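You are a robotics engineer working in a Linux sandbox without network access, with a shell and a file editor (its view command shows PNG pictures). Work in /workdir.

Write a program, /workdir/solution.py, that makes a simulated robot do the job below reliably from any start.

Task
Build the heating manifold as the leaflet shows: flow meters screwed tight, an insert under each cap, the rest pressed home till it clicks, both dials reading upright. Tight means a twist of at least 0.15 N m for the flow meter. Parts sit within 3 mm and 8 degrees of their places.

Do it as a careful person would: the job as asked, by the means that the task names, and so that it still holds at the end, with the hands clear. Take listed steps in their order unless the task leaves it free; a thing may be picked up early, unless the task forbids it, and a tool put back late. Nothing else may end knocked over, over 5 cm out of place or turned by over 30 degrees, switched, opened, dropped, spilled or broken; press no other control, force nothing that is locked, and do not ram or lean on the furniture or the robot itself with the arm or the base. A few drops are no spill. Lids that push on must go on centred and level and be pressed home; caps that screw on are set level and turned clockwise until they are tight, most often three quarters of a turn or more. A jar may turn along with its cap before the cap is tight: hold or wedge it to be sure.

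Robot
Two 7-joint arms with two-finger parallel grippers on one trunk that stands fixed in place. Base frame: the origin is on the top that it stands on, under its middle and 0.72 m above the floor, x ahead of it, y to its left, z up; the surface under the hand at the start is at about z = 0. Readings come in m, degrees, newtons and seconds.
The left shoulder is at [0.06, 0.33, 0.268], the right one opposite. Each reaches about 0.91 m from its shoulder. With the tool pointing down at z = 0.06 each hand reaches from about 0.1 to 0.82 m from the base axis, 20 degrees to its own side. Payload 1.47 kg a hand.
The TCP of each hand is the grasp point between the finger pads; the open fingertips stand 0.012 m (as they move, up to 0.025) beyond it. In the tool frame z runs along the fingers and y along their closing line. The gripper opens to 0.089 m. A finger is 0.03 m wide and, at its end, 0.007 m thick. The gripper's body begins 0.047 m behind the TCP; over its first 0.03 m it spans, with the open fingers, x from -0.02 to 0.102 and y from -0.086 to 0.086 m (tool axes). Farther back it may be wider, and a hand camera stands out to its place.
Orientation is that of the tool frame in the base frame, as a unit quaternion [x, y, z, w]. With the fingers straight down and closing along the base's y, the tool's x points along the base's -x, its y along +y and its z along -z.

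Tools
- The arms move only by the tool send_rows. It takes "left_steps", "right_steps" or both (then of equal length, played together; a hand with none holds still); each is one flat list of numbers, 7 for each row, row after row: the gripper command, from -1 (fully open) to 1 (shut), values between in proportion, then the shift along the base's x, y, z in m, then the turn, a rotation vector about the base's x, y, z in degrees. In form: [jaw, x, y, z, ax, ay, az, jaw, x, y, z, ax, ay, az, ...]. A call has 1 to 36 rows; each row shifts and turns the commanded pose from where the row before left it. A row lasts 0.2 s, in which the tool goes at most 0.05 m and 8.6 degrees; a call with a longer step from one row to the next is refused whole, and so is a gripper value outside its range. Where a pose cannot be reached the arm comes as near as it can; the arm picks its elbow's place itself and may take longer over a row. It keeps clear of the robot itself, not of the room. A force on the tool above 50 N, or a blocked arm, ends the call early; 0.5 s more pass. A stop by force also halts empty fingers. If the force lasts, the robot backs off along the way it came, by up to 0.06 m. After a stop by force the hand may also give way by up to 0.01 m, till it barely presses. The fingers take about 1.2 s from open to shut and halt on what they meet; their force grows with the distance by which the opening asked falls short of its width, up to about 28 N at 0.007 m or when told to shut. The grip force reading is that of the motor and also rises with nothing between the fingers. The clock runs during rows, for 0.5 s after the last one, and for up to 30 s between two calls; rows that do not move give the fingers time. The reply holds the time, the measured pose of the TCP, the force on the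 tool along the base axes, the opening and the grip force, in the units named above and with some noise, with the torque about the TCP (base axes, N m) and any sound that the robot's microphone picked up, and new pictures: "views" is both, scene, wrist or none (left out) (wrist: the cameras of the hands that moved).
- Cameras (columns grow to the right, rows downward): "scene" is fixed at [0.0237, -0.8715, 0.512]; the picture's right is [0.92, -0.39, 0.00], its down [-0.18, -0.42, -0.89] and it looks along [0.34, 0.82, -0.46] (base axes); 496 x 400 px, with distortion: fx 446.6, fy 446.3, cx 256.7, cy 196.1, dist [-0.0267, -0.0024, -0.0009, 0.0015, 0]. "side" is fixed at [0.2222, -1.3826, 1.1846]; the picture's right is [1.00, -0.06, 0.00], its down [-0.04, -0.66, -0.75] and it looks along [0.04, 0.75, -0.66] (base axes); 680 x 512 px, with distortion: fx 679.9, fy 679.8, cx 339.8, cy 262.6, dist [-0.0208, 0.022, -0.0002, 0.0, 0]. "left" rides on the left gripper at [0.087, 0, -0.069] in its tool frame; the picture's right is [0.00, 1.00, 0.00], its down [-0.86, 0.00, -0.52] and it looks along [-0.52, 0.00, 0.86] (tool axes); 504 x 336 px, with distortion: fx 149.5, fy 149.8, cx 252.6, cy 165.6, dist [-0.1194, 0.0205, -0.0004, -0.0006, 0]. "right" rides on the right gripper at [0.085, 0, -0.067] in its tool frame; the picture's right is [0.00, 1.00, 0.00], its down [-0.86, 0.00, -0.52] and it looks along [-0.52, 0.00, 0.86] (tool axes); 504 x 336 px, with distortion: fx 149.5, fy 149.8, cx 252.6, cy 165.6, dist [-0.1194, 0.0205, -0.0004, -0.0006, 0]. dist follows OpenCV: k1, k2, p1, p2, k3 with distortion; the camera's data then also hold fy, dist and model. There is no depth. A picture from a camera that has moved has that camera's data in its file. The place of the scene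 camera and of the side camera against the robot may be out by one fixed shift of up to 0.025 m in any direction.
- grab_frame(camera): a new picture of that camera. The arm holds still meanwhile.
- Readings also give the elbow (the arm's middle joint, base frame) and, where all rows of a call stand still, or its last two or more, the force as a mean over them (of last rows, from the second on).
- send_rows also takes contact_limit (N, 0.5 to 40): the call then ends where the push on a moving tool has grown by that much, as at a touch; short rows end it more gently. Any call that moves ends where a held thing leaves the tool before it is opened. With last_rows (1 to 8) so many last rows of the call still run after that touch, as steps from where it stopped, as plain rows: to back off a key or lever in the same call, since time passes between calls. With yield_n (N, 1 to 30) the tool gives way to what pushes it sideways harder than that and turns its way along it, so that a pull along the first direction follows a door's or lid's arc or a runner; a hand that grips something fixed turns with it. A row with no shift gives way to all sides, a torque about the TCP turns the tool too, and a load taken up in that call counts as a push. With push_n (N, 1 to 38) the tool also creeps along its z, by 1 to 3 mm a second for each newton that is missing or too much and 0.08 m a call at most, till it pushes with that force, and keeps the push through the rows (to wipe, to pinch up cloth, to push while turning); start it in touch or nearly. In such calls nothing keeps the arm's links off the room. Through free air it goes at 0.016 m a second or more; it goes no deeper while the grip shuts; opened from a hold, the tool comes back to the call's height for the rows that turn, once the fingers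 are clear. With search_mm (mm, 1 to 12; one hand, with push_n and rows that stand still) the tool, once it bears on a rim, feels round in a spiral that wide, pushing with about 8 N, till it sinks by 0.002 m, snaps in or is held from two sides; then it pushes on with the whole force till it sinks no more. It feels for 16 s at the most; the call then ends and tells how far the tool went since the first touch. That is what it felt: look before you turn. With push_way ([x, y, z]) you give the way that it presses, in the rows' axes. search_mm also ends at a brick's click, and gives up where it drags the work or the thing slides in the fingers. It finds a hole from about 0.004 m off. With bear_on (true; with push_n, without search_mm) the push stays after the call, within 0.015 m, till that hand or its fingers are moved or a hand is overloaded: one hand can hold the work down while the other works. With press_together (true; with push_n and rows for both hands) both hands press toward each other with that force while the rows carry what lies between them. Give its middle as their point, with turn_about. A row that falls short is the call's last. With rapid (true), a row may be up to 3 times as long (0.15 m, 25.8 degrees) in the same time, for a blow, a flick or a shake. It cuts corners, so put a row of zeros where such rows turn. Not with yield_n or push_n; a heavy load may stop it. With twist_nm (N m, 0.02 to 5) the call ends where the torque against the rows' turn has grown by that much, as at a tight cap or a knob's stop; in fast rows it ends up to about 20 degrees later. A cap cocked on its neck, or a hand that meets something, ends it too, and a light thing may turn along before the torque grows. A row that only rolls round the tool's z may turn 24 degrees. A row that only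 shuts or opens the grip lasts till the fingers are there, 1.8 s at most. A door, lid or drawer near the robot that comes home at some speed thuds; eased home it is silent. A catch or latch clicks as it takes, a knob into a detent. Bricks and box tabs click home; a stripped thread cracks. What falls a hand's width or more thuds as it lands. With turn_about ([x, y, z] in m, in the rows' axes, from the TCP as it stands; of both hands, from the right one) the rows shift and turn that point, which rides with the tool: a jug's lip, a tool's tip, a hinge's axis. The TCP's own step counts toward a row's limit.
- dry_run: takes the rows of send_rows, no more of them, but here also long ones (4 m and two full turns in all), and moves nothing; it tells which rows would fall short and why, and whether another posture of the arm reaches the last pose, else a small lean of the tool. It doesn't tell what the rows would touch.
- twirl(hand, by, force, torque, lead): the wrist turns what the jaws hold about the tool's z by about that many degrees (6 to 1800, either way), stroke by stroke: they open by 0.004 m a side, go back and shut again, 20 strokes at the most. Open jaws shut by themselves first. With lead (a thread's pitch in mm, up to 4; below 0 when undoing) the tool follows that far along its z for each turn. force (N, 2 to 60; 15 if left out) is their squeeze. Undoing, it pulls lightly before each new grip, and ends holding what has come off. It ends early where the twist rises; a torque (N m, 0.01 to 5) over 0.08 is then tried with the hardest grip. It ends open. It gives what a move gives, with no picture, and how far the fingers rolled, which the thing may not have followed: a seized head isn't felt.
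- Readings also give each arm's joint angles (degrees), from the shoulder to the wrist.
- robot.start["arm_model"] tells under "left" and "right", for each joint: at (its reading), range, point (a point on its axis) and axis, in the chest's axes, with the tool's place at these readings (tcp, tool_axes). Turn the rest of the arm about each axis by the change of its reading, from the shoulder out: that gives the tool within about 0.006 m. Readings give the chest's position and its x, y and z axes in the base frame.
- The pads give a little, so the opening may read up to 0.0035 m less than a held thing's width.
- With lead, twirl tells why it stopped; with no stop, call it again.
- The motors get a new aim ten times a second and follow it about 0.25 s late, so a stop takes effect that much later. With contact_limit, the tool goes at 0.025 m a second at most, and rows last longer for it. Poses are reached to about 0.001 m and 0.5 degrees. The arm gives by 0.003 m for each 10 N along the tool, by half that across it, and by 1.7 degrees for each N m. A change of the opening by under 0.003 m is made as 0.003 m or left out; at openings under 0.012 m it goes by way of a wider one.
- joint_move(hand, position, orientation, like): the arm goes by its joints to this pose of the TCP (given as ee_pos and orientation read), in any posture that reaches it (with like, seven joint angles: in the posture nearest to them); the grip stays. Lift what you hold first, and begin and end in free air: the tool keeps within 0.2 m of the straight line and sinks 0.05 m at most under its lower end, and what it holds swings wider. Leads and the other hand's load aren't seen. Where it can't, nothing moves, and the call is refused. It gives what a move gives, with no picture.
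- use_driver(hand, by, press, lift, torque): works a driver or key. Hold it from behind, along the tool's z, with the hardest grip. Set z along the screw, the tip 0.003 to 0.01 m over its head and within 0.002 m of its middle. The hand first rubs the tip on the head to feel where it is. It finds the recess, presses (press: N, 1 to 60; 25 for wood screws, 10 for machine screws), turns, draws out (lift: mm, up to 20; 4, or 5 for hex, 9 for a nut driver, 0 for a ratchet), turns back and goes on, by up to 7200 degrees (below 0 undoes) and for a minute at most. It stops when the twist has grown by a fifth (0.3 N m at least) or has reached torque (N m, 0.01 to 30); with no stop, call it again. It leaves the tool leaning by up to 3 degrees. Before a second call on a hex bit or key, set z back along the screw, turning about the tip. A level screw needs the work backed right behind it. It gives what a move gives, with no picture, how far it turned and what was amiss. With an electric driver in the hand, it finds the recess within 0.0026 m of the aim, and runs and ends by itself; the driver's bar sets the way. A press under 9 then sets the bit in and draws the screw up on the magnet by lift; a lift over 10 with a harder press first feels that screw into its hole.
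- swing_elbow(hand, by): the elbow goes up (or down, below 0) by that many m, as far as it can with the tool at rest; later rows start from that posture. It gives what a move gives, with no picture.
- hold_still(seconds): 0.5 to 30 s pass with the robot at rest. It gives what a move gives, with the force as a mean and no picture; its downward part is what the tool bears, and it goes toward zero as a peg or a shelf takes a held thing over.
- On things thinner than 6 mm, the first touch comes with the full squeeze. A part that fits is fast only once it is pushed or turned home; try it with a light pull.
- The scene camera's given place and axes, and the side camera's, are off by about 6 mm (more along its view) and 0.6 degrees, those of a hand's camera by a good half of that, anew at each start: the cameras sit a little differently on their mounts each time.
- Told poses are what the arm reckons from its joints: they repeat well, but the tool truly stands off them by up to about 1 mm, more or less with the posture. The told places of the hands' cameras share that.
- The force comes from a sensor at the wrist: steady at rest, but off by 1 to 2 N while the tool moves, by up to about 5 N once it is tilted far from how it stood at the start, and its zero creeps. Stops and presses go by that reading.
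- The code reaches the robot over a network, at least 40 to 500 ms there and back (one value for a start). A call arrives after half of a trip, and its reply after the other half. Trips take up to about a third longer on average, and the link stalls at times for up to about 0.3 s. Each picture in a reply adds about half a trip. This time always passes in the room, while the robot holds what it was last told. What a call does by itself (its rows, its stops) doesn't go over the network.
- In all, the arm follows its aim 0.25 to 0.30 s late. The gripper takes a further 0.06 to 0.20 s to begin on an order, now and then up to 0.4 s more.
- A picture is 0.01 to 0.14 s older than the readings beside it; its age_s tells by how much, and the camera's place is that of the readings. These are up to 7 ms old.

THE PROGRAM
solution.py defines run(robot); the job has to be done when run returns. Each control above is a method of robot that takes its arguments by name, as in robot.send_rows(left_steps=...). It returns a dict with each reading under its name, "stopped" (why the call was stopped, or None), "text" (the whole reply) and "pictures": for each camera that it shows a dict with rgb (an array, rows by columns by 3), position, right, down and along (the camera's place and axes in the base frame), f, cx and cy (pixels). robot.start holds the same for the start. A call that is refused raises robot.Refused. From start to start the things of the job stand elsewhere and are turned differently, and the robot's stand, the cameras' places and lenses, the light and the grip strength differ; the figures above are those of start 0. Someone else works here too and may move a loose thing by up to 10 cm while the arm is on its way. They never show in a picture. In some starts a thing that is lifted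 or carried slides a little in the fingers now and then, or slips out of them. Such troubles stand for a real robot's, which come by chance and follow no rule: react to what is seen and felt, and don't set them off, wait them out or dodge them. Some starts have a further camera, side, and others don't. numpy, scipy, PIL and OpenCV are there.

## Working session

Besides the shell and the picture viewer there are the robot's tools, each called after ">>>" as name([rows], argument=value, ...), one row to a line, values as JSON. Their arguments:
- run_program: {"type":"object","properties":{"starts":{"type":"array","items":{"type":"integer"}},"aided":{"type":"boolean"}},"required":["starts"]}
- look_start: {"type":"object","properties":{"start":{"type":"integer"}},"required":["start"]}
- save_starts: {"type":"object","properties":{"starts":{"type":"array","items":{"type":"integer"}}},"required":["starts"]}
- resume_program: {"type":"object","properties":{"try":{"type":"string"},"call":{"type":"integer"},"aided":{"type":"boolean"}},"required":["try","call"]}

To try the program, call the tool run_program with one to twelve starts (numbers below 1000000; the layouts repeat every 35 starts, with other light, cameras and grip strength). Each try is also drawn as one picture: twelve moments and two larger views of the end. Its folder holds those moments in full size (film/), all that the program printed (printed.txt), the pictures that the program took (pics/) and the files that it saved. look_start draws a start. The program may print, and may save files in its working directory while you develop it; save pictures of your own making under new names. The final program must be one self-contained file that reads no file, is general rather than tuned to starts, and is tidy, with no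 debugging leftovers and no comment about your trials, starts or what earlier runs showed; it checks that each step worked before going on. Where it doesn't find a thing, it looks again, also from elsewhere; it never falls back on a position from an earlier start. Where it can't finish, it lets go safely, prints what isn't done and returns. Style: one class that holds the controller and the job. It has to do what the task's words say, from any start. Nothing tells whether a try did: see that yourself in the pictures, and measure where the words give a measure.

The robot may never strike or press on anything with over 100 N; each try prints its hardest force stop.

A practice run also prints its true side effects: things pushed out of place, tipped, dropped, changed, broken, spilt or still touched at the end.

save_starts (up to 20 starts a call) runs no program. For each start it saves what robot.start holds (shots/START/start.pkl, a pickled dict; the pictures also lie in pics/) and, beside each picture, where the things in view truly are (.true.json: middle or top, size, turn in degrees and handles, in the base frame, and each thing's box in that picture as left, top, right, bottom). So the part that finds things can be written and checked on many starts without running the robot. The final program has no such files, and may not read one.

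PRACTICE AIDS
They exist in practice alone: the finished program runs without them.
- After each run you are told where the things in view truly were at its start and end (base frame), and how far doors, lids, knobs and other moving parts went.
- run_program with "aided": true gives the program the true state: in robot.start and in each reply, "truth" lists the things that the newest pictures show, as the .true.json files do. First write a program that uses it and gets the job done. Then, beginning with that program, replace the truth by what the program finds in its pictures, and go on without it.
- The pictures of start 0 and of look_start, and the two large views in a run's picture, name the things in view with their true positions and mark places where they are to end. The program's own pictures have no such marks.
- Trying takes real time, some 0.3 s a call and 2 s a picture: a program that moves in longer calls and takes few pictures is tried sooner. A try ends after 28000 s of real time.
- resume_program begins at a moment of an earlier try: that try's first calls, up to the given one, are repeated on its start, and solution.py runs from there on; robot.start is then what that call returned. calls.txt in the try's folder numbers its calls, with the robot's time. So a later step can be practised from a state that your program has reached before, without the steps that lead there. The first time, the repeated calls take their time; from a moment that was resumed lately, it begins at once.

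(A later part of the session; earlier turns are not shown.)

```bash
cd /workdir/src; for d in ../runs/040_start3 ../runs/040_start22 ../runs/040_start28; do echo == $d; grep -E "SLIP|FOUND|RESCUE|MISSED|NOT |PUT DOWN|NO WAY|REGRIP|left the tool|blocked|LOST|force|SHIFTED|LET GO" $d/log.txt | cut -c1-170 ; done
```

```text
== ../runs/040_start3
59.6     send_rows l [0.3876 0.1251 0.1146] [  31   -6    1  144    0   42 -103]  F [-0.2, 0.1, 0.2] w 0.0269 {'stopped': "the force on the tool changed by as much as was
182.6     send_rows l [0.3876 0.18   0.113 ] [ 24 -10   1 149   1  41 -21]  F [-0.1, 0.0, 0.2] w 0.0269 {'stopped': "the force on the tool changed by as much as was asked
297.3     send_rows l [0.3877 0.2354 0.1137] [ 15 -14   1 152   0  42  61]  F [0.2, -0.2, 0.7] w 0.0269 {'stopped': "the force on the tool changed by as much as was asked
393.0 SLIP flow meter red 0.13 [0.2713 0.4884 0.1037]
398.7 LOST flow meter
404.6 truth FOUND flow meter err [ 0.1 -0.9  0.5] yaw -263.0 99.0 tilt 90
404.6 RESCUE left 90 90 (278, 8, np.float64(-0.012499999999999997), 0.008) 174 [0.3558 0.5476 0.0175] [ -93.6   -5.1   40.6  147.9 -165.5  -41.9   40.5]
453.2     send_rows l [0.3879 0.5418 0.0321] [-30   6  -3 151 -15  18  50]  F [0.3, -0.4, 0.3] w 0.0643 {'stopped': "the force on the tool changed by as much as was asked
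461.6 truth FOUND flow meter err [-0.5 -0.1 -0.5] yaw -117.7 -118.0 tilt 90
461.6 RESCUE left 90 0 (180, -30, 0.005, 0.004) 135 [0.3823 0.5476 0.    ] [-19.2   9.7  -0.  130.6 -23.9  63.4 -31.5]
483.6     send_rows l [0.3769 0.5673 0.0323] [ -60   38    2  110   38   83 -157]  F [-0.1, 0.1, 1.0] w 0.0269 {'stopped': "the force on the tool changed by as much as wa
492.5 truth FOUND flow meter err [-0.7 -1.6  0. ] yaw -207.8 157.0 tilt 0
512.7     send_rows l [0.3876 0.2893 0.1132] [  8 -16   0 155   0  42 -68]  F [1.7, -1.4, -1.1] w 0.0269 {'stopped': "the force on the tool changed by as much as was aske
689.4 SLIP valve insert None 0.34 [0.219  0.4195 0.1152]
694.5 LOST valve insert
701.0 truth FOUND valve insert err [-0.1 -0.4 -0.5] yaw 65.4 -106.0 tilt 78
701.0 RESCUE left 78 0 (0, 45, -0.009, 0.004) 145 [0.3823 0.5476 0.    ] [-112.7   12.3   -0.   163.2 -139.3  -49.1    3. ]
735.0     send_rows l [0.3983 0.557  0.0372] [-34  31   1 108  -2  74  -2]  F [-0.1, -0.7, 1.3] w 0.0218 {'stopped': "the force on the tool changed by as much as was aske
744.1 truth FOUND valve insert err [-0.5 -0.6 -0.5] yaw -81.8 -27.0 tilt 0
822.2     send_rows l [0.2578 0.1248 0.1091] [ 46 -26   0 163   1  43 -15]  F [0.3, -0.7, 1.5] w 0.0347 {'stopped': "the force on the tool changed by as much as was asked
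851.9     send_rows l [0.2582 0.1787 0.1091] [ 37 -36   0 169   0  46 -23]  F [0.7, -1.4, 1.2] w 0.0347 {'stopped': "the force on the tool changed by as much as was asked
880.7     send_rows l [0.2578 0.2337 0.1144] [ 26 -46   0 174   0  52 -64]  F [0.5, -2.8, 1.3] w 0.0343 {'stopped': "the force on the tool changed by as much as was asked
906.1 SLIP cap blue 0.02 [ 0.3089 -0.0878  0.0769]
911.3 LOST cap
917.6 truth FOUND blue valve cap err [ 1.5  0.6 -0.5] yaw -74.8 -164.0 tilt 90
917.6 RESCUE left 90 0 (180, -30, 0, 0.004) 157 [ 0.223  -0.0526  0.004 ] [ 45.8  24.2  -0.  110.   29.9  64.8  43.5]
942.3     send_rows l [ 0.2404 -0.0571  0.0295] [  45   50    4   89   26   95 -157]  F [0.1, 0.2, 1.0] w 0.0296 {'stopped': "the force on the tool changed by as much as 
951.5 truth FOUND blue valve cap err [-2.7 -0.8 -0.5] yaw 79.5 -14.0 tilt 90
951.5 RESCUE left 90 0 (180, -15, -0.018, 0.004) 233 [0.3823 0.5476 0.004 ] [ 74.5  -1.6  -0.  147.  -29.1  31.1 -91.5]
976.8     send_rows l [0.3976 0.5434 0.0423] [-11  58  -4  82 -28 110 158]  F [-0.1, -0.3, 1.1] w 0.0299 {'stopped': "the force on the tool changed by as much as was aske
986.0 truth FOUND blue valve cap err [-0.9 -1.2 -0.5] yaw -197.6 -15.0 tilt 90
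986.0 RESCUE left 90 0 (180, -30, 0, 0.004) 173 [0.3822 0.5676 0.004 ] [-20.7   8.2  14.  145.2 112.4 -31.6 126. ]
1013.9     send_rows l [0.3986 0.5585 0.0265] [-14  42   0 104 -37  87 158]  F [0.8, -0.3, 0.6] w 0.0343 {'stopped': "the force on the tool changed by as much as was aske
1022.9 truth FOUND blue valve cap err [-1.1 -1.4  0. ] yaw -199.9 -160.0 tilt 0
1070.5 SLIP air vent None 0.86 [0.3798 0.03   0.1405]
1075.7 LOST air vent
1083.2 truth FOUND air vent err [-2.3 -1.2  0. ] yaw -0.8 -4.0 tilt 90
1083.2 RESCUE right 90 90 (-89, 0, np.float64(0.0), 0.008) 86 [ 0.1925 -0.0526  0.018 ] [  39.5    3.8    0.   138.9    0.6   37.3 -141. ]
1113.9     send_rows r [ 0.2166 -0.0384  0.0309] [ 58  -1   4 157   0  24 -60]  F [-0.4, 0.5, 0.4] w 0.0571 {'stopped': "the force on the tool changed by as much as was a
1122.7 truth FOUND air vent err [0.8 0.4 0. ] yaw -62.9 -63.0 tilt 90
1122.7 RESCUE left 90 0 (180, -30, 0.009, 0.008) 113 [ 0.223  -0.0526  0.    ] [ 53.6   5.7  -0.  137.8  41.8  50.3  49.5]
1148.7     send_rows l [ 0.2416 -0.0574  0.0324] [  45   49    4   89   26   95 -156]  F [0.6, -0.1, 0.8] w 0.0286 {'stopped': "the force on the tool changed by as much a
1157.8 truth FOUND air vent err [-0.9 -0.4 -0.5] yaw -105.0 -3.0 tilt 0
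1176.2     send_rows l [0.3882 0.0632 0.1259] [ 40   0  -1 136   0  45 -52]  F [-0.3, -0.5, 1.3] w 0.0289 {'stopped': "the force on the tool changed by as much as was ask
1208.6     send_rows l [0.2578 0.0617 0.1263] [ 53 -17   0 153   0  44 -52]  F [0.0, -1.1, 0.0] w 0.0289 {'stopped': "the force on the tool changed by as much as was aske
1235.0 SLIP thermometer red 0.13 [ 0.2859 -0.0977  0.1019]
1241.2 LOST thermometer
1247.0 truth FOUND red thermometer err [-3.  -0.1  1.4] yaw -244.7 -91.0 tilt 54
1247.0 RESCUE left 54 0 (0, 30, -0.009, 0.008) 66 [ 0.223  -0.0526  0.    ] [ 75.7  17.6  -0.  120.5 -36.5  54.3 126. ]
1270.8     send_rows l [ 0.2301 -0.0654  0.0412] [ 63  27   2 113   1  64   5]  F [0.6, -0.6, 0.3] w 0.0401 {'stopped': "the force on the tool changed by as much as was a
1282.8 truth FOUND red thermometer err [-0.7 -0.9  0. ] yaw -195.2 174.0 tilt 0
1306.8     send_rows l [0.3884 0.3527 0.1293] [ -4 -18   0 153   0  45  32]  F [1.2, -0.9, 0.4] w 0.0394 {'stopped': "the force on the tool changed by as much as was aske
1352.7     send_rows l [0.2628 0.3532 0.1251] [ -7 -33   0 163   1  66   1]  F [1.0, -0.9, -0.1] w 0.0391 {'stopped': "the force on the tool changed by as much as was ask
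1385.7 SLIP handle red 0.82 [0.3806 0.3316 0.1905]
1390.9 LOST handle
1396.9 truth FOUND red handle err [-0.3 -0.4 -0.5] yaw -89.3 -86.0 tilt 90
1396.9 RESCUE right 90 90 (-1, 8, np.float64(0.0050000000000000044), 0.001) 48 [ 0.2895 -0.0525  0.0115] [  63.9   34.4    0.    84.3    9.4   65.2 -120. ]
1428.2     send_rows r [ 0.3112 -0.0525  0.0313] [  45    8    1  144   10   34 -143]  F [-0.4, 0.1, 0.5] w 0.0564 {'stopped': "the force on the tool changed by as much a
1436.7 truth FOUND red handle err [-0.7  0.1 -0.5] yaw -85.4 -87.0 tilt 90
1436.7 RESCUE left 90 25 (180, -15, 0, 0.001) 107 [ 0.2973 -0.0525  0.0072] [ 51.8  15.3  -0.  122.7  16.6  51.6  45. ]
1460.7     send_rows l [ 0.2868 -0.0582  0.0296] [ 81  31  -1 119 -53  65 148]  F [0.7, -0.6, 0.7] w 0.0564 {'stopped': "the force on the tool changed by as much as was a
1469.6 truth FOUND red handle err [-0.9 -0.3  0. ] yaw -60.0 -61.0 tilt 0
1490.4     send_rows l [0.3876 0.4143 0.1088] [ -14  -14   -1  153    0   40 -104]  F [0.6, -1.2, 0.3] w 0.016 {'stopped': "the force on the tool changed by as much as wa
1530.6     send_rows r [0.2568 0.4098 0.1142] [ 74  74   1  21   2  74 -16]  F [0.0, 2.1, 1.5] w 0.016 {'stopped': "the force on the tool changed by as much as was asked;
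1547.9 NOT SEATED [-0.3 -0.4  9.7]
1549.0 PUT DOWN handle
1557.3     send_rows r [ 0.4062 -0.0516  0.0327] [ 37  13   2 142  14  16 -40]  F [-0.5, 0.0, 0.7] w 0.016 {'stopped': "the force on the tool changed by as much as was as
1566.1 truth FOUND red handle err [  18.1 -464.3  -71. ] yaw 65.1 -89.0 tilt 0
1589.8     send_rows r [0.2578 0.4103 0.1085] [ 74  61  -1  48   5  57 162]  F [0.0, 2.4, -0.8] w 0.016 {'stopped': "the force on the tool changed by as much as was asked
== ../runs/040_start22
59.6     send_rows r [ 0.3631 -0.4224  0.0347] [-18  -6   0 165  -5  15  17]  F [-0.2, -0.1, 0.6] w 0.056 {'stopped': "the force on the tool changed by as much as was ask
86.6     send_rows l [ 0.3878 -0.1248  0.1189] [ 52  24   2 104  -1  52 -35]  F [-1.0, -1.0, -1.5] w 0.0269 {'stopped': "the force on the tool changed by as much as was a
220.2     send_rows l [ 0.3897 -0.0714  0.1139] [ 49  17   2 115  -1  48   6]  F [1.3, -3.2, -0.7] w 0.0269 {'stopped': "the force on the tool changed by as much as was a
326.3     send_rows l [ 0.3881 -0.0201  0.1178] [ 41  11   6 123  -1  47 -43]  F [-0.2, -0.7, -1.3] w 0.0269 {'stopped': "the force on the tool changed by as much as was 
465.0 SLIP flow meter red 0.69 [0.356  0.1514 0.1275]
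470.0 LOST flow meter
479.0 truth FOUND flow meter err [-0.1  0.7 -0.5] yaw -200.1 157.0 tilt 90
479.0 RESCUE right 90 90 (290, 0, np.float64(-0.0049999999999999975), 0.008) 33 [ 0.3782 -0.5421  0.0175] [ 60.4  14.9   0.  122.    0.5  43.2  60. ]
516.8 truth FOUND flow meter err [ 0.6 -0.4 -0.5] yaw -122.9 -123.0 tilt 90
516.8 RESCUE right 90 0 (180, -30, 0.005, 0.004) 121 [ 0.3847 -0.5422  0.    ] [-34.2  24.2   0.  108.3   0.4  77.5  -1.5]
538.0     send_rows r [ 0.379  -0.5624  0.032 ] [ -60   38    1  111   39   83 -157]  F [-0.5, -1.0, -1.3] w 0.0269 {'stopped': "the force on the tool changed by as much 
546.3 truth FOUND flow meter err [1.  0.1 0. ] yaw -236.8 -50.0 tilt 0
564.9     send_rows r [0.3889 0.0408 0.1181] [ 46  13   2 120   0  47 -71]  F [0.2, -0.6, 0.1] w 0.0262 {'stopped': "the force on the tool changed by as much as was asked
679.8     joint_move r [0.2326 0.2104 0.1913] [ 70  19   2  99  -1  60 -47] 5.0 F [1.4, -1.0, 1.7] w 0.0 {'stopped': 'stopped (right hand): the held thing left the tool',
680.9 SLIP valve insert None 0.34 [0.2551 0.1447 0.1431]
686.1 LOST valve insert
691.8 truth FOUND valve insert err [ 1.2  0.9 -0.5] yaw -27.1 -42.0 tilt 78
691.8 RESCUE right 78 0 (180, -15, 0, 0.004) 95 [ 0.3847 -0.5422  0.    ] [ 76.6  12.3   0.  125.1   5.   57.3  10.5]
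713.8     send_rows r [ 0.4014 -0.5323  0.0333] [ -8  43  -2 102 -34  91 158]  F [1.7, -0.8, 1.4] w 0.022 {'stopped': "the force on the tool changed by as much as was ask
722.5 truth FOUND valve insert err [ 1.9 -0.5 -0.5] yaw -104.1 70.0 tilt 0
740.5     send_rows r [ 0.2589 -0.1252  0.1271] [ 46 -29   0 162   0  47  61]  F [0.9, -0.7, 0.0] w 0.022 {'stopped': "the force on the tool changed by as much as was ask
810.3     send_rows r [ 0.261  -0.0104  0.1297] [ 54   2   4 130  -1  63  -2]  F [0.8, -1.2, -0.5] w 0.022 {'stopped': "the force on the tool changed by as much as was as
847.2     send_rows l [0.2609 0.0352 0.125 ] [ 53  -2   3 136  -1  61  -4]  F [0.5, -3.4, -1.1] w 0.0217 {'stopped': "the force on the tool changed by as much as was aske
888.7     send_rows l [ 0.2595 -0.1253  0.1142] [ 69  14  -2 120   1  47  36]  F [-0.8, -0.7, 0.7] w 0.0343 {'stopped': "the force on the tool changed by as much as was a
917.8     send_rows l [ 0.2588 -0.0707  0.1136] [ 61   5   3 131   0  43   4]  F [-0.7, -0.6, 0.5] w 0.0343 {'stopped': "the force on the tool changed by as much as was a
935.9 MISSED
949.9 SLIP cap blue 0.01 [ 0.2036 -0.337   0.0858]
955.0 LOST cap
966.6 truth FOUND blue valve cap err [ 0.9 -0.9 -0.5] yaw -210.0 -35.0 tilt 90
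966.6 RESCUE left 90 90 (345, -15, np.float64(0.0), 0.008) -3 [ 0.2299 -0.3024  0.0215] [ 76.1  44.4  -0.   78.7  17.5  50.3 111. ]
1005.6     send_rows l [ 0.2396 -0.3064  0.034 ] [  72   43    4   92  -19   34 -135]  F [-1.1, -0.8, 0.9] w 0.0347 {'stopped': "the force on the tool changed by as much 
1020.6 truth FOUND blue valve cap err [ 1.1  0.2 -0.5] yaw -134.7 45.0 tilt 90
1020.6 RESCUE right 90 0 (180, -45, 0, 0.004) 121 [ 0.3244 -0.3023  0.004 ] [-18.5  -3.3   0.  151.7  19.4  74.6  13.5]
1041.6     send_rows r [ 0.3279 -0.3163  0.0302] [ -19   10   -3  149   41   60 -161]  F [1.2, -0.3, -1.2] w 0.0347 {'stopped': "the force on the tool changed by as much 
1050.1 truth FOUND blue valve cap err [ 1.3 -0.8  0. ] yaw -193.6 -121.0 tilt 0
1070.3     send_rows r [ 0.2587 -0.0142  0.1136] [ 56  -8   2 146   0  42 -47]  F [1.2, -0.5, 0.0] w 0.0347 {'stopped': "the force on the tool changed by as much as was a
1084.8 NO WAY right [ 10.6 -33.9  -0.4 151.7   7.9 106.3   9.1] [ 11.5 -16.    0.  163.3   8.5  77.3   6. ]
1101.2 NO WAY left [ 35.7 -22.2   0.   67.7  15.  141.1  28.9] [72.  44.1 -0.  78.2 29.6 70.5 58.5]
1109.8 NO WAY left [64.1 47.8  3.5 66.7 38.  87.4 57.6] [66.7 52.  -0.  69.  40.9 82.9 52.5]
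1139.7     send_rows r [0.2661 0.0535 0.1182] [ 60  25   2 101   0  84   2]  F [1.4, -1.1, 0.7] w 0.0347 {'stopped': "the force on the tool changed by as much as was aske
1171.6     send_rows r [ 0.3953 -0.1856  0.127 ] [ 20   0   2 133   2  62   6]  F [0.8, -0.8, 0.5] w 0.0287 {'stopped': "the force on the tool changed by as much as was a
1195.5 SLIP air vent None 0.38 [ 0.2403 -0.3789  0.121 ]
1200.5 LOST air vent
1208.8 truth FOUND air vent err [-0.5 -1.7 -1. ] yaw 36.4 -146.0 tilt 90
1208.8 RESCUE right 90 0 (180, -30, 0.009, 0.008) 260 [ 0.3244 -0.3023  0.    ] [100.2 -14.1 -29.9 174.2 135.5 -47.  165. ]
1225.2 NO WAY right [ 89.9 -18.6 -23.2 173.  130.4 -58.7 151. ] [100.2 -14.1 -29.9 174.2 135.5 -47.  165. ]
1240.5 truth FOUND air vent err [ 1.  -0.2 -1. ] yaw 34.0 -146.0 tilt 90
1240.5 RESCUE right 90 0 (0, 45, -0.009, 0.008) 163 [ 0.3244 -0.3023  0.    ] [ 83.3  10.5   0.  167.4 140.4 -46.8  -1.5]
1257.8 NO WAY right [ 74.   -4.7   0.3 154.1 151.6 -50.4 -15.6] [ 83.3  10.5   0.  167.4 140.4 -46.8  -1.5]
1270.0 truth FOUND air vent err [ 1.3 -0.6 -1. ] yaw 34.9 -146.0 tilt 90
1270.0 RESCUE right 90 0 (180, -15, -0.005, 0.004) 281 [ 0.2244 -0.3024  0.    ] [ 49.4 -22.4  -6.9 169.1 151.5 -38.9 121.5]
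1288.5 MISSED
1304.8 truth FOUND air vent err [ 1.7 -0.2 -1. ] yaw 32.2 -146.0 tilt 90
1304.8 RESCUE right 90 0 (0, 45, -0.009, 0.008) 547 [ 0.3244 -0.3023  0.    ] [ 81.5  10.9   0.  166.6 140.2 -47.4  -1.5]
1322.8 NO WAY right [ 91.8   8.    8.6 168.5 138.4 -43.3 -12.5] [ 81.5  10.9   0.  166.6 140.2 -47.4  -1.5]
1335.0 truth FOUND air vent err [ 1.  -0.7 -1. ] yaw 34.5 -146.0 tilt 90
1335.0 RESCUE right 90 0 (180, -30, 0.005, 0.004) 644 [ 0.3244 -0.3023  0.    ] [101.9 -12.7 -31.6 172.4 137.2 -47.3 165. ]
1353.7 MISSED
1369.9 truth FOUND air vent err [ 1.5 -0.5 -1. ] yaw 34.8 -146.0 tilt 90
1369.9 RESCUE right 90 0 (180, -15, -0.005, 0.004) 686 [ 0.2244 -0.3024  0.    ] [ 49.3 -22.3  -6.8 169.  151.5 -38.9 121.5]
1384.7 MISSED
1399.5 truth FOUND air vent err [ 1.9 -0.8 -1. ] yaw 32.6 -146.0 tilt 90
1399.5 RESCUE right 90 0 (0, 45, -0.009, 0.008) 952 [ 0.3244 -0.3023  0.    ] [ 81.8  10.8   0.  166.9 140.1 -47.2  -1.5]
1414.0 NO WAY right [ 75.9  -1.    6.1 166.4 140.7 -35.8  -1.8] [ 81.8  10.8   0.  166.9 140.1 -47.2  -1.5]
1427.8 truth FOUND air vent err [ 1. -1. -1.] yaw 34.5 -146.0 tilt 90
1427.8 RESCUE right 90 0 (180, -30, 0.005, 0.004) 1050 [ 0.3244 -0.3023  0.    ] [101.8 -12.8 -31.5 172.4 137.2 -47.3 165. ]
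1447.3 MISSED
1514.4 truth FOUND air vent err [ 0.8 -1.3 -1. ] yaw 31.7 -146.0 tilt 90
1514.4 RESCUE right 90 0 (0, 45, -0.009, 0.008) 143 [ 0.3244 -0.3023  0.    ] [ 81.1  10.9   0.  166.5 140.4 -47.5  -1.5]
1526.7 NO WAY right [ 69.5  -1.5  11.7 166.3 141.1 -35.7  -2.2] [ 81.1  10.9   0.  166.5 140.4 -47.5  -1.5]
1540.2 truth FOUND air vent err [ 1.3 -0.8 -1. ] yaw 31.9 -146.0 tilt 90
1540.2 RESCUE right 90 0 (180, -30, 0.005, 0.004) 227 [ 0.3244 -0.3023  0.    ] [102.  -11.5 -33.7 171.1 137.9 -47.2 165. ]
1559.0 MISSED
1574.7 truth FOUND air vent err [ 1.7 -0.9 -1. ] yaw 33.6 -146.0 tilt 90
1574.7 RESCUE right 90 0 (180, -15, -0.005, 0.004) 279 [ 0.2244 -0.3024  0.    ] [ 47.8 -21.7  -5.9 168.6 152.1 -38.7 121.5]
1589.6 MISSED
1604.8 truth FOUND air vent err [ 1.1 -0.8 -1. ] yaw 33.5 -146.0 tilt 90
1604.8 RESCUE right 90 0 (0, 45, -0.009, 0.008) 551 [ 0.3244 -0.3023  0.    ] [ 82.8  10.5   0.  167.3 140.3 -46.9  -1.5]
1617.3 NO WAY right [ 58.5  21.7   3.  156.4 138.9 -49.3  24.4] [ 82.8  10.5   0.  167.3 140.3 -46.9  -1.5]
1631.8 truth FOUND air vent err [ 1.6 -0.6 -1. ] yaw 35.3 -146.0 tilt 90
1631.8 RESCUE right 90 0 (180, -30, 0.005, 0.004) 647 [ 0.3244 -0.3023  0.    ] [102.2 -13.1 -31.6 172.7 136.8 -47.4 165. ]
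1650.0 MISSED
1666.2 truth FOUND air vent err [ 1.2 -0.9 -1. ] yaw 32.8 -146.0 tilt 90
1666.2 RESCUE right 90 0 (180, -15, -0.005, 0.004) 683 [ 0.2244 -0.3024  0.    ] [ 49.1 -21.6  -7.  168.6 151.7 -39.  123. ]
1680.9 MISSED
1697.7 truth FOUND air vent err [ 0.7 -0.3 -1. ] yaw 34.5 -146.0 tilt 90
1697.7 RESCUE right 90 0 (0, 45, -0.009, 0.008) 964 [ 0.3244 -0.3023  0.    ] [ 84.   10.4   0.  167.7 140.4 -46.6  -1.5]
1709.1 NO WAY right [ 79.8  -7.1   0.4 167.4 144.5 -61.  -15. ] [ 84.   10.4   0.  167.7 140.4 -46.6  -1.5]
1722.0 truth FOUND air vent err [ 1.2 -1.2 -1. ] yaw 30.5 -146.0 tilt 90
1722.0 RESCUE right 90 0 (0, 60, -0.018, 0.008) 363 [ 0.3244 -0.3023  0.    ] [ 86.   28.6   0.  159.4 142.2 -53.8   6. ]
1737.9 NO WAY right [104.8  20.6  -1.9 165.5 136.7 -59.9   4.7] [ 86.   28.6   0.  159.4 142.2 -53.8   6. ]
1770.8     send_rows l [0.3906 0.1056 0.1338] [  27   -5    1  139   20   48 -108]  F [-1.5, -1.5, 0.9] w 0.0392 {'stopped': "the force on the tool changed by as much as 
1803.7 SLIP thermometer blue 0.09 [ 0.1779 -0.4338  0.1126]
1809.1 LOST thermometer
1815.9 truth FOUND red thermometer err [-210.2 -532.4  -41. ] yaw -147.6 -90.0 tilt 0
1859.5     send_rows l [0.2591 0.1062 0.1299] [ 42 -30  -1 164  21  42 -85]  F [-1.6, -1.1, 1.0] w 0.0399 {'stopped': "the force on the tool changed by as much as was ask
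1894.0     send_rows r [0.3887 0.1646 0.108 ] [ 55  31   2  95  -2  54 -32]  F [0.7, -1.4, 0.2] w 0.0161 {'stopped': "the force on the tool changed by as much as was aske
1935.4 SLIP handle blue 0.12 [ 0.4004 -0.281   0.0979]
1940.2 LOST handle
1946.0 truth FOUND red handle err [  42.9 -407.8  -71. ] yaw 36.9 -90.0 tilt 0
1977.6     send_rows l [0.2588 0.1556 0.1131] [ 53  -9   2 147 -18  68 156]  F [-0.9, -1.0, 1.2] w 0.0161 {'stopped': "the force on the tool changed by as much as was ask
2100.0 truth FOUND air vent err [ 1.7 -0.2 -1. ] yaw 34.4 -146.0 tilt 90
2100.0 RESCUE right 90 0 (0, 45, -0.009, 0.008) 148 [ 0.3444 -0.3222  0.    ] [ 83.5  10.4   0.  167.6 140.1 -46.7  -1.5]
2116.9 NO WAY right [ 86.7  -1.3  10.1 172.6 115.1 -49.9  31.8] [ 83.5  10.4   0.  167.6 140.1 -46.7  -1.5]
2127.8 truth FOUND air vent err [ 1.1 -0.3 -1. ] yaw 33.4 -146.0 tilt 90
2127.8 RESCUE right 90 0 (180, -30, 0.005, 0.004) 229 [ 0.3444 -0.3222  0.    ] [102.1 -12.1 -32.6 171.8 137.5 -47.3 165. ]
2142.7 MISSED
2158.7 truth FOUND air vent err [ 1.8 -1.  -1. ] yaw 33.9 -146.0 tilt 90
2158.7 RESCUE right 90 0 (180, -15, -0.005, 0.004) 265 [ 0.3444 -0.3222  0.    ] [ 48.3 -21.9  -6.3 168.8 151.8 -38.8 121.5]
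2173.3 MISSED
2190.0 truth FOUND air vent err [ 1.3 -0.5 -1. ] yaw 36.1 -146.0 tilt 90
2190.0 RESCUE right 90 0 (0, 45, -0.009, 0.008) 583 [ 0.3444 -0.3222  0.    ] [ 85.5   9.9   0.  168.7 139.2 -46.8   0. ]
2203.4 NO WAY right [ 67.6  22.2  -3.6 166.4 133.7 -49.   10.9] [ 85.5   9.9   0.  168.7 139.2 -46.8   0. ]
2218.5 truth FOUND air vent err [ 1.8 -0.7 -1. ] yaw 33.6 -146.0 tilt 90
2218.5 RESCUE right 90 0 (180, -30, 0.005, 0.004) 635 [ 0.3444 -0.3222  0.    ] [102.2 -12.3 -32.8 171.9 137.2 -47.3 165. ]
2235.6 MISSED
2250.1 truth FOUND air vent err [ 0.7  0.3 -1. ] yaw 35.8 -146.0 tilt 90
2250.1 RESCUE right 90 0 (180, -15, -0.005, 0.004) 673 [ 0.3444 -0.3222  0.    ] [ 50.5 -22.8  -7.2 169.4 151.2 -39.  121.5]
2263.3 MISSED
2277.0 truth FOUND air vent err [ 1.7 -0.4 -1. ] yaw 33.1 -146.0 tilt 90
2277.0 RESCUE right 90 0 (0, 45, -0.009, 0.008) 953 [ 0.3444 -0.3222  0.    ] [ 82.2  10.7   0.  167.  140.2 -47.1  -1.5]
2291.7 NO WAY right [ 53.2 -12.3   8.6 163.9 144.  -65.1  12.7] [ 82.2  10.7   0.  167.  140.2 -47.1  -1.5]
2306.3 truth FOUND air vent err [ 1.5 -0.2 -1. ] yaw 32.5 -146.0 tilt 90
2306.3 RESCUE right 90 0 (180, -30, 0.005, 0.004) 1036 [ 0.3444 -0.3222  0.    ] [102.3 -11.7 -33.5 171.3 137.7 -47.3 165. ]
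2323.7 MISSED
== ../runs/040_start28
51.5     send_rows l [ 0.4013 -0.132   0.0341] [ 54  32   0 108  -4  34  27]  F [0.5, 0.4, 0.2] w 0.0559 {'stopped': "the force on the tool changed by as much as was aske
70.2 SLIP flow meter red 0.45 [0.3215 0.3173 0.1167]
75.4 LOST flow meter
81.1 truth FOUND flow meter err [-0.6  0.   0.5] yaw -157.2 24.0 tilt 91
81.1 RESCUE left 90 90 (67, 8, np.float64(0.0175), 0.001) 279 [0.3366 0.4473 0.0175] [  17.2  -25.4   -0.   163.3    3.2   49.8 -165. ]
116.8     send_rows l [0.3801 0.4629 0.0353] [ -23    4   -2  149   10   34 -146]  F [-0.1, 0.5, 0.2] w 0.0541 {'stopped': "the force on the tool changed by as much as wa
124.9 truth FOUND flow meter err [-0.2 -0.   0.5] yaw -90.0 90.0 tilt 91
124.9 RESCUE left 90 0 (180, -45, 0.009, 0.004) 122 [0.3631 0.4473 0.    ] [-13.7  22.2  -0.  115.8  -9.8  86.2  -9. ]
145.0     send_rows l [0.3578 0.468  0.0354] [ -46   16   -1  139   44   61 -156]  F [0.1, -0.2, 0.2] w 0.0265 {'stopped': "the force on the tool changed by as much as wa
153.3 truth FOUND flow meter err [-0.1  0.9  0. ] yaw -238.0 71.0 tilt 0
171.2     send_rows l [0.3883 0.0254 0.1191] [ 36   5   7 131  -1  45 -46]  F [0.1, 0.8, -0.2] w 0.0265 {'stopped': "the force on the tool changed by as much as was asked
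287.4     send_rows l [0.388  0.0796 0.1191] [ 35  -1   2 138   0  43 -23]  F [0.2, 0.5, 0.1] w 0.0269 {'stopped': "the force on the tool changed by as much as was asked;
541.6     send_rows l [0.3881 0.1899 0.1262] [ 24 -13   0 149  -1  44 -96]  F [-0.4, -0.3, 0.5] w 0.0265 {'stopped': "the force on the tool changed by as much as was aske
670.4 SLIP valve insert None 0.13 [0.2241 0.5179 0.101 ]
675.4 LOST valve insert
681.0 truth FOUND valve insert err [-0.3  0.2 -0.5] yaw -117.9 -124.0 tilt 0
706.4     send_rows l [0.2575 0.0253 0.1265] [  56  -11    1  147    0   44 -138]  F [0.1, 0.3, -0.3] w 0.0216 {'stopped': "the force on the tool changed by as much as wa
741.0     send_rows l [0.2586 0.0799 0.1265] [  52  -21    0  156    0   45 -128]  F [0.3, 0.5, 0.0] w 0.0221 {'stopped': "the force on the tool changed by as much as was
772.8     send_rows l [0.2618 0.1312 0.1133] [ 46 -14  -1 150   0  59   0]  F [-0.1, 0.0, 0.3] w 0.0216 {'stopped': "the force on the tool changed by as much as was asked
818.1     send_rows l [0.2636 0.1899 0.1294] [  30  -26   -1  157    8   62 -156]  F [-0.6, 0.4, -0.1] w 0.0216 {'stopped': "the force on the tool changed by as much as w
841.5 SLIP cap blue 0.45 [ 0.2088 -0.0623  0.1104]
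846.4 LOST cap
852.0 truth FOUND blue valve cap err [-0.6  0.7  0. ] yaw -187.1 -93.0 tilt 0
874.0     send_rows l [0.2584 0.0242 0.1147] [ 56 -10   1 148   1  42 -49]  F [0.2, 0.1, 0.1] w 0.0347 {'stopped': "the force on the tool changed by as much as was asked;
899.9     send_rows l [0.2589 0.0792 0.1145] [ 53 -19  -1 156   0  42 -24]  F [-0.4, 0.0, 0.1] w 0.0347 {'stopped': "the force on the tool changed by as much as was asked
925.5     send_rows l [0.2584 0.1346 0.1149] [ 45 -29   0 164   0  44 -30]  F [0.0, 0.3, 0.8] w 0.0347 {'stopped': "the force on the tool changed by as much as was asked;
955.2     send_rows l [0.2584 0.1896 0.1147] [ 35 -38   0 170   0  48  95]  F [-0.5, -0.1, 0.1] w 0.0345 {'stopped': "the force on the tool changed by as much as was aske
977.0 SLIP air vent None 0.43 [ 0.4022 -0.1719  0.1229]
982.2 LOST air vent
991.8 truth FOUND air vent err [-0.7 -1.5 -1. ] yaw -150.0 31.0 tilt 90
991.8 RESCUE right 90 0 (0, 45, -0.014, 0.008) 114 [ 0.2832 -0.1727  0.    ] [  -2.3   15.1    0.   128.1   38.8   69.8 -147. ]
1011.6     send_rows r [ 0.3047 -0.173   0.0345] [ 21  21   0 129  15  73  11]  F [0.2, 0.0, 0.1] w 0.0283 {'stopped': "the force on the tool changed by as much as was as
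1020.1 truth FOUND air vent err [ 0.2  0.1 -0.5] yaw -107.9 -145.0 tilt 0
1038.7     send_rows r [ 0.3878 -0.038   0.1243] [ 21   3  21 132  -1  45 -93]  F [-0.4, -0.2, -0.2] w 0.0288 {'stopped': "the force on the tool changed by as much as was
1063.2     joint_move r [ 0.258  -0.0363  0.1479] [  56  -16    1  147    0   49 -109] 1.0 F [-0.1, -1.4, 4.2] w 0.0 {'stopped': 'stopped (right hand): the held thing lef
1063.2 LOST air vent
1064.0     joint_move r [ 0.258  -0.0361  0.148 ] [  56  -16    1  147    0   49 -109] 12.0 F [0.2, 0.2, 0.0] w 0.0 {'stopped': 'stopped (right hand): the held thing left
1120.5 truth FOUND air vent err [-228.1  242.5    0. ] yaw -218.9 -109.0 tilt 0
1335.8 truth FOUND air vent err [140.9 840.9 -80. ] yaw -60.2 -29.0 tilt 0
1335.8 NO RESCUE
1383.7     send_rows l [0.3883 0.2523 0.1122] [ 14 -15   0 153   0  41  43]  F [-0.3, -0.2, 0.7] w 0.0396 {'stopped': "the force on the tool changed by as much as was ask
1410.4 SLIP thermometer blue 0.39 [ 0.3278 -0.118   0.1363]
1415.6 LOST thermometer
1421.0 truth FOUND blue thermometer err [ 0.3 -0.8  0. ] yaw -166.7 -89.0 tilt 0
1440.9     send_rows r [0.2588 0.2522 0.1296] [ 70  34   1  87  -1  60 146]  F [0.2, 0.1, -0.1] w 0.0396 {'stopped': "the force on the tool changed by as much as was aske
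1531.1 truth FOUND red handle err [-0.6  1.6 -0.5] yaw -226.8 -48.0 tilt 90
1531.1 RESCUE right 90 90 (482, 0, np.float64(0.010000000000000002), 0.001) 86 [ 0.3097 -0.1527  0.0115] [  33.7    5.8    0.   134.     1.    40.1 -132. ]
1562.5     send_rows r [ 0.3135 -0.1391  0.0335] [ 33  -4   4 160   1  23  65]  F [0.1, 0.6, 0.5] w 0.02 {'stopped': "the force on the tool changed by as much as was aske
1570.8 truth FOUND red handle err [-0.4 -1.1 -0.5] yaw -28.8 152.0 tilt 90
1570.8 RESCUE right 90 25 (0, 15, 0.005, 0.001) 212 [ 0.2975 -0.1727  0.0072] [ 39.3  -0.6   0.  142.9  -7.5  51.9 163.5]
1596.6     send_rows r [ 0.2909 -0.1692  0.0331] [ 64   3   2 162 -72  53 -19]  F [-0.1, 1.0, 0.2] w 0.0559 {'stopped': "the force on the tool changed by as much as was a
1606.5 truth FOUND red handle err [ 0.  -0.1  0. ] yaw 60.0 60.0 tilt 0
1628.2     send_rows r [0.3881 0.3088 0.1125] [ 61  47   0  72  10  49 145]  F [-0.4, 0.3, -0.1] w 0.0161 {'stopped': "the force on the tool changed by as much as was ask
1657.4 SLIP handle blue 0.0 [ 0.4901 -0.0538  0.0811]
1662.2 LOST handle
1667.9 truth FOUND red handle err [  84.4 -433.8  -72. ] yaw 74.7 -90.0 tilt 0
1667.9 RESCUE left 180 115 (180, 0, -0.009, 0.001) 132 [ 0.3909 -0.1527  0.0173] [  48.    34.6   -0.    93.9   -0.6   51.6 -147. ]
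1695.4     send_rows l [ 0.3881 -0.1548  0.0265] [ 79  56  -4  83 -59  80 139]  F [0.0, -0.7, 1.0] w 0.0559 {'stopped': "the force on the tool changed by as much as was a
1703.9 truth FOUND red handle err [   5.2 -466.5  -73.5] yaw -61.4 -90.0 tilt 0
1703.9 RESCUE left 90 25 (180, 0, 0, 0.001) 116 [ 0.3975 -0.1527  0.0072] [55.1 31.5 -0.  98.5 -0.6 50.  84. ]
1722.6     send_rows l [ 0.3858 -0.1602  0.0254] [ 78  57  -1  80 -60  82 139]  F [-0.4, -0.9, 1.1] w 0.0559 {'stopped': "the force on the tool changed by as much as was 
1731.1 truth FOUND red handle err [   7.3 -468.3  -71. ] yaw -240.0 -90.0 tilt 0
1755.8     send_rows r [0.2583 0.3145 0.1034] [ 73  49   0  66   0  66 -17]  F [0.0, 0.9, 0.4] w 0.0161 {'stopped': "the force on the tool changed by as much as was asked
1975.8     joint_move r [ 0.2321 -0.0391  0.1471] [ 58 -20   1 151   0  48 -71] 12.0 F [-0.7, 0.1, 1.3] w 0.0255 {'stopped': 'stopped (right hand): the force on the tool 
1994.5 truth FOUND air vent err [225.1 -53.2 -80. ] yaw -74.7 -29.0 tilt 0
1994.5 NO RESCUE
```

```bash
cd /workdir/src; awk '$1>1055 && $1<1340' ../runs/040_start28/log.txt | grep -vE "send_rows|joint_move|view " | cut -c1-230 | head -50; echo; awk '$1>1058 && $1<1070' ../runs/040_start28/log.txt | cut -c1-250; echo;  awk '$1>1960 && $1<1996' ../runs/040_start28/log.txt | cut -c1-250
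```

```text
1058.3 low [-0.6187  0.0202  0.0036] 0.6 73 -17.86
1058.3 truth low air vent err [-0.1 -0.6 -0.5] yaw -107.9 -145.0 tilt 0
1061.4 place air vent [ 0.2582 -0.0377  0.0655] 3 [  56.1  -15.5    0.   147.8   -1.3   47.8 -108. ]
1063.2 LOST air vent
1063.2 TRUTH [('air vent', [0.258, -0.037, 0.095], 3), ('air vent', [0.388, -0.038, 0.094], 0)]
1065.1 patch [ 0.3137 -0.0427  0.02  ] 0.45
1069.5 stray air vent [ 0.2586 -0.039   0.097 ] [320.1   0. ] 742 [ 0.2611 -0.0418  0.095 ] [329.6 -13.6] 771 0.23
1073.0 patch [ 0.2198 -0.0772  0.02  ] 0.16
1077.3 stray air vent [ 0.2584 -0.0382  0.097 ] [314.6   0. ] 294 [ 0.2584 -0.0382  0.097 ] [314.6   0. ] 294 0.11
1077.3 patch [ 0.3678 -0.2392  0.02  ] 0.07
1084.4 stray air vent [ 0.351  -0.2893  0.0305] [239.6   0. ] -410 [ 0.3498 -0.2972  0.0287] [265.2 -39.6] -75 -0.19
1090.3 patch [-0.0277 -0.3198  0.02  ] 0.19
1100.7 stray air vent [-0.0164 -0.3385  0.014 ] [348.1  90. ] 99 [-0.0164 -0.3385  0.014 ] [348.1  90. ] 99 0.08
1106.2 patch [-0.044   0.2497  0.02  ] 0.84
1115.2 stray air vent [-0.0654  0.2881  0.014 ] [187.7  90. ] 297 [-0.0654  0.2881  0.014 ] [187.7  90. ] 297 0.28
1115.2 patch [-0.044   0.1697  0.02  ] 0.19
1120.5 stray air vent [0.0299 0.2045 0.097 ] [231.1   0. ] 1891 [0.0299 0.2045 0.097 ] [231.1   0. ] 1891 0.55
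1120.5 truth FOUND air vent err [-228.1  242.5    0. ] yaw -218.9 -109.0 tilt 0
1120.5 plan left air vent [0.0299 0.2045 0.0665] (0.029, 75, -15, 0) 108 [ 91.5 -60.5  11.2 167.3   7.4  87.7 -10.5]
1137.8 gone air vent None [0.0299 0.2045 0.0665]
1137.8 truth hover air vent err [-228.1  242.5    0. ] yaw -218.9 -109.0 tilt 0
1165.1 new handle red [ 0.4192 -0.082   0.    ] 0.89 19
1190.3 patch [ 0.2108 -0.0559  0.02  ] 0.39
1194.5 stray air vent [ 0.265  -0.0031  0.0305] [284.2   0. ] 0 [ 0.2478 -0.0421  0.073 ] [334.3  17.8] 210 0.13
1194.5 patch [0.2928 0.2001 0.02  ] 0.3
1202.3 stray air vent [0.2948 0.2179 0.014 ] [182.9  90. ] 88 [0.2948 0.2179 0.014 ] [182.9  90. ] 88 0.09
1202.3 patch [ 0.3688 -0.2419  0.02  ] 0.07
1212.9 stray air vent [ 0.3531 -0.29    0.0305] [240.   0.] -327 [ 0.352  -0.293   0.0294] [232.  -28.7] -140 -0.26
1218.2 patch [-0.0598 -0.1144  0.02  ] 0.89
1224.6 stray air vent [-0.0707 -0.1299  0.014 ] [208.4  90. ] 255 [-0.0707 -0.1299  0.014 ] [208.4  90. ] 255 0.13
1228.2 patch [ 0.2981 -0.146   0.02  ] 0.47
1232.9 stray air vent [ 0.3034 -0.179   0.014 ] [280.  90.] -1563 [ 0.3034 -0.179   0.014 ] [280.  90.] -1563 -0.92
1239.2 patch [ 0.1704 -0.1476  0.02  ] 0.56
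1244.5 stray air vent [ 0.1899 -0.1252  0.0305] [256.7   0. ] -1871 [ 0.1899 -0.1252  0.0305] [256.7   0. ] -1871 -1.05
1247.7 patch [ 0.5833 -0.111   0.02  ] 0.34
1253.8 stray air vent [ 0.6472 -0.0954  0.0305] [260.7   0. ] 104 [ 0.6472 -0.0954  0.0305] [260.7   0. ] 104 0.22
1260.7 patch [0.5153 0.2937 0.02  ] 0.27
1270.9 stray air vent [0.5338 0.2904 0.014 ] [276.8  90. ] 205 [0.5338 0.2904 0.014 ] [276.8  90. ] 205 0.12
1292.7 patch [0.5738 0.3259 0.02  ] 0.44
1297.4 stray air vent [0.5363 0.2854 0.014 ] [271.7  90. ] 241 [0.5363 0.2854 0.014 ] [271.7  90. ] 241 0.16
1297.4 patch [0.1498 0.5539 0.02  ] 0.22
1303.9 stray air vent [0.1892 0.5895 0.014 ] [402.  90.] -1450 [0.1892 0.5895 0.014 ] [402.  90.] -1450 -0.86
1320.6 patch [0.1032 0.8044 0.02  ] 0.24
1329.6 patch [0.5174 0.8018 0.02  ] 0.24
1335.8 stray air vent [0.5307 0.8039 0.014 ] [29.8 90. ] 1911 [0.5307 0.8039 0.014 ] [29.8 90. ] 1911 0.64
1335.8 truth FOUND air vent err [140.9 840.9 -80. ] yaw -60.2 -29.0 tilt 0
1335.8 NO RESCUE
1335.8 JOB thermometer red
1335.8 plan left thermometer [ 0.353  -0.2907  0.006 ] (0.04, -135, 0, 0) 43 [ 64.5  52.1  -0.   59.5   0.5  68.4 109.5]

1058.3     send_rows r [ 0.2837 -0.1734  0.0484] [ 35 -16   0 168  -1  28 -99]  F [0.3, 0.1, -0.1] w 0.0407 
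1058.3 view right
1058.3 low [-0.6187  0.0202  0.0036] 0.6 73 -17.86
1058.3 truth low air vent err [-0.1 -0.6 -0.5] yaw -107.9 -145.0 tilt 0
1059.8     send_rows r [ 0.2839 -0.1732  0.0487] [ 35 -16   0 168  -1  28 -99]  F [0.4, 0.2, 0.1] w 0.0283 
1061.4     send_rows r [ 0.284  -0.1734  0.0913] [ 35 -26   0 166  -1  39 -99]  F [0.3, 0.6, -1.2] w 0.0283 
1061.4 place air vent [ 0.2582 -0.0377  0.0655] 3 [  56.1  -15.5    0.   147.8   -1.3   47.8 -108. ]
1063.2     joint_move r [ 0.258  -0.0363  0.1479] [  56  -16    1  147    0   49 -109] 1.0 F [-0.1, -1.4, 4.2] w 0.0 {'stopped': 'stopped (right hand): the held thing left the tool', 'stopped (right hand)': 'the held thing left the tool'}
1063.2 LOST air vent
1063.2 view right
1063.2 TRUTH [('air vent', [0.258, -0.037, 0.095], 3), ('air vent', [0.388, -0.038, 0.094], 0)]
1064.0     joint_move r [ 0.258  -0.0361  0.148 ] [  56  -16    1  147    0   49 -109] 12.0 F [0.2, 0.2, 0.0] w 0.0 {'stopped': 'stopped (right hand): the held thing left the tool', 'stopped (right hand)': 'the held thing left the tool'}
1065.1     joint_move r [ 0.2777 -0.0367  0.1998] [  54  -18    0  140    0   58 -126] 0.0 F [0.5, 0.2, -0.1] w 0.0 
1065.1 view right
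1065.1 patch [ 0.3137 -0.0427  0.02  ] 0.45
1066.7     joint_move r [ 0.3312 -0.0526  0.1251] [  47   -7   -1  143    0   44 -104] 1.0 F [0.4, 0.2, -0.2] w 0.0 
1066.7 view right
1069.5     joint_move r [ 0.3034 -0.0601  0.1249] [ 45 -11   3 147   1  44 -12] 3.0 F [0.4, 0.4, 0.0] w 0.0 
1069.5 view right
1069.5 stray air vent [ 0.2586 -0.039   0.097 ] [320.1   0. ] 742 [ 0.2611 -0.0418  0.095 ] [329.6 -13.6] 771 0.23

1962.2     joint_move r [0.2597 0.2567 0.1704] [ 72  32  -1  82   1  66 161] 1.0 F [-0.6, 0.6, -0.4] w 0.0255 
1962.2 view right
1962.2 stray air vent [-0.0727  0.3414  0.0305] [243.6   0. ] 32 [-0.0727  0.3414  0.0305] [243.6   0. ] 32 0.11
1962.2 patch [-0.0442  0.1232  0.02  ] 0.18
1965.3     joint_move r [0.18   0.1429 0.1248] [ 75  11   1 122   0  47 166] 1.0 F [-0.3, 0.6, -0.2] w 0.0255 
1965.3 view right
1969.8     joint_move r [0.1801 0.1031 0.1247] [ 64   4  11 130  -1  46 -15] 11.0 F [-0.5, 0.6, -0.1] w 0.0255 
1969.8 view right
1969.8 stray air vent [-0.1511  0.0582  0.014 ] [195.9  90. ] 185 [-0.1511  0.0582  0.014 ] [195.9  90. ] 185 0.24
1972.2     joint_move r [0.177  0.0732 0.2003] [ 63  -8  11 130  -1  57 -15] 1.0 F [-0.7, 0.9, -0.2] w 0.0255 
1973.7     joint_move r [ 0.4109 -0.1186  0.1996] [ 30 -10   1 132   0  57 -29] 1.0 F [-0.9, 0.2, 0.0] w 0.0255 
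1973.7 view right
1973.7 patch [ 0.1609 -0.0326  0.02  ] 0.47
1975.8     joint_move r [ 0.2321 -0.0391  0.1471] [ 58 -20   1 151   0  48 -71] 12.0 F [-0.7, 0.1, 1.3] w 0.0255 {'stopped': 'stopped (right hand): the force on the tool passed its limit at 50 N (the readings are from after the stop)', 'heard': 'snap
1977.0     joint_move r [ 0.1801 -0.05    0.1246] [ 66 -24   1 158   0  45 -54] 1.0 F [-0.5, 0.6, -0.5] w 0.0255 {'stops so far': '1, the hardest at 50 N'}
1977.0 view right
1979.7     joint_move r [ 0.1797 -0.0225  0.1246] [  69  -18    0  154    0   44 -141] 0.0 F [-0.4, 0.6, -0.3] w 0.0255 {'stops so far': '1, the hardest at 50 N'}
1979.7 view right
1979.7 stray air vent [ 0.2054 -0.0226  0.0305] [274.5   0. ] -1395 [ 0.2054 -0.0226  0.0305] [274.5   0. ] -1395 -0.96
1982.2     joint_move r [ 0.2175 -0.0903  0.2003] [  57  -36    0  153    0   62 -154] 0.0 F [-0.5, 1.0, -0.3] w 0.0255 {'stops so far': '1, the hardest at 50 N'}
1982.2 view right
1984.6     joint_move r [ 0.4298 -0.3181  0.2002] [   3  -17   -1  140    0   58 -118] 1.0 F [-0.7, 0.7, -0.6] w 0.0255 {'stops so far': '1, the hardest at 50 N'}
1984.6 view right
1989.7     joint_move r [ 0.3233 -0.2341  0.1999] [ 18 -38   2 154   1  63  79] 2.0 F [-0.6, 0.7, -0.1] w 0.0255 {'stops so far': '1, the hardest at 50 N'}
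1989.7 view right
1989.7 patch [ 0.5713 -0.1141  0.02  ] 0.29
1991.7     joint_move r [ 0.4504 -0.1039  0.1246] [ 25   5   5 130  -1  46  61] 5.0 F [-0.5, 0.7, -0.2] w 0.0255 {'stops so far': '1, the hardest at 50 N'}
1991.7 view right
1994.5     joint_move r [ 0.4495 -0.1317  0.1247] [ 20   2   8 133  -1  45 -33] 8.0 F [-0.5, 0.8, -0.2] w 0.0255 {'stops so far': '1, the hardest at 50 N'}
1994.5 view right
1994.5 stray air vent [ 0.615  -0.0907  0.014 ] [15.3 90. ] 959 [ 0.615  -0.0907  0.014 ] [15.3 90. ] 959 0.41
1994.5 truth FOUND air vent err [225.1 -53.2 -80. ] yaw -74.7 -29.0 tilt 0
1994.5 NO RESCUE
```

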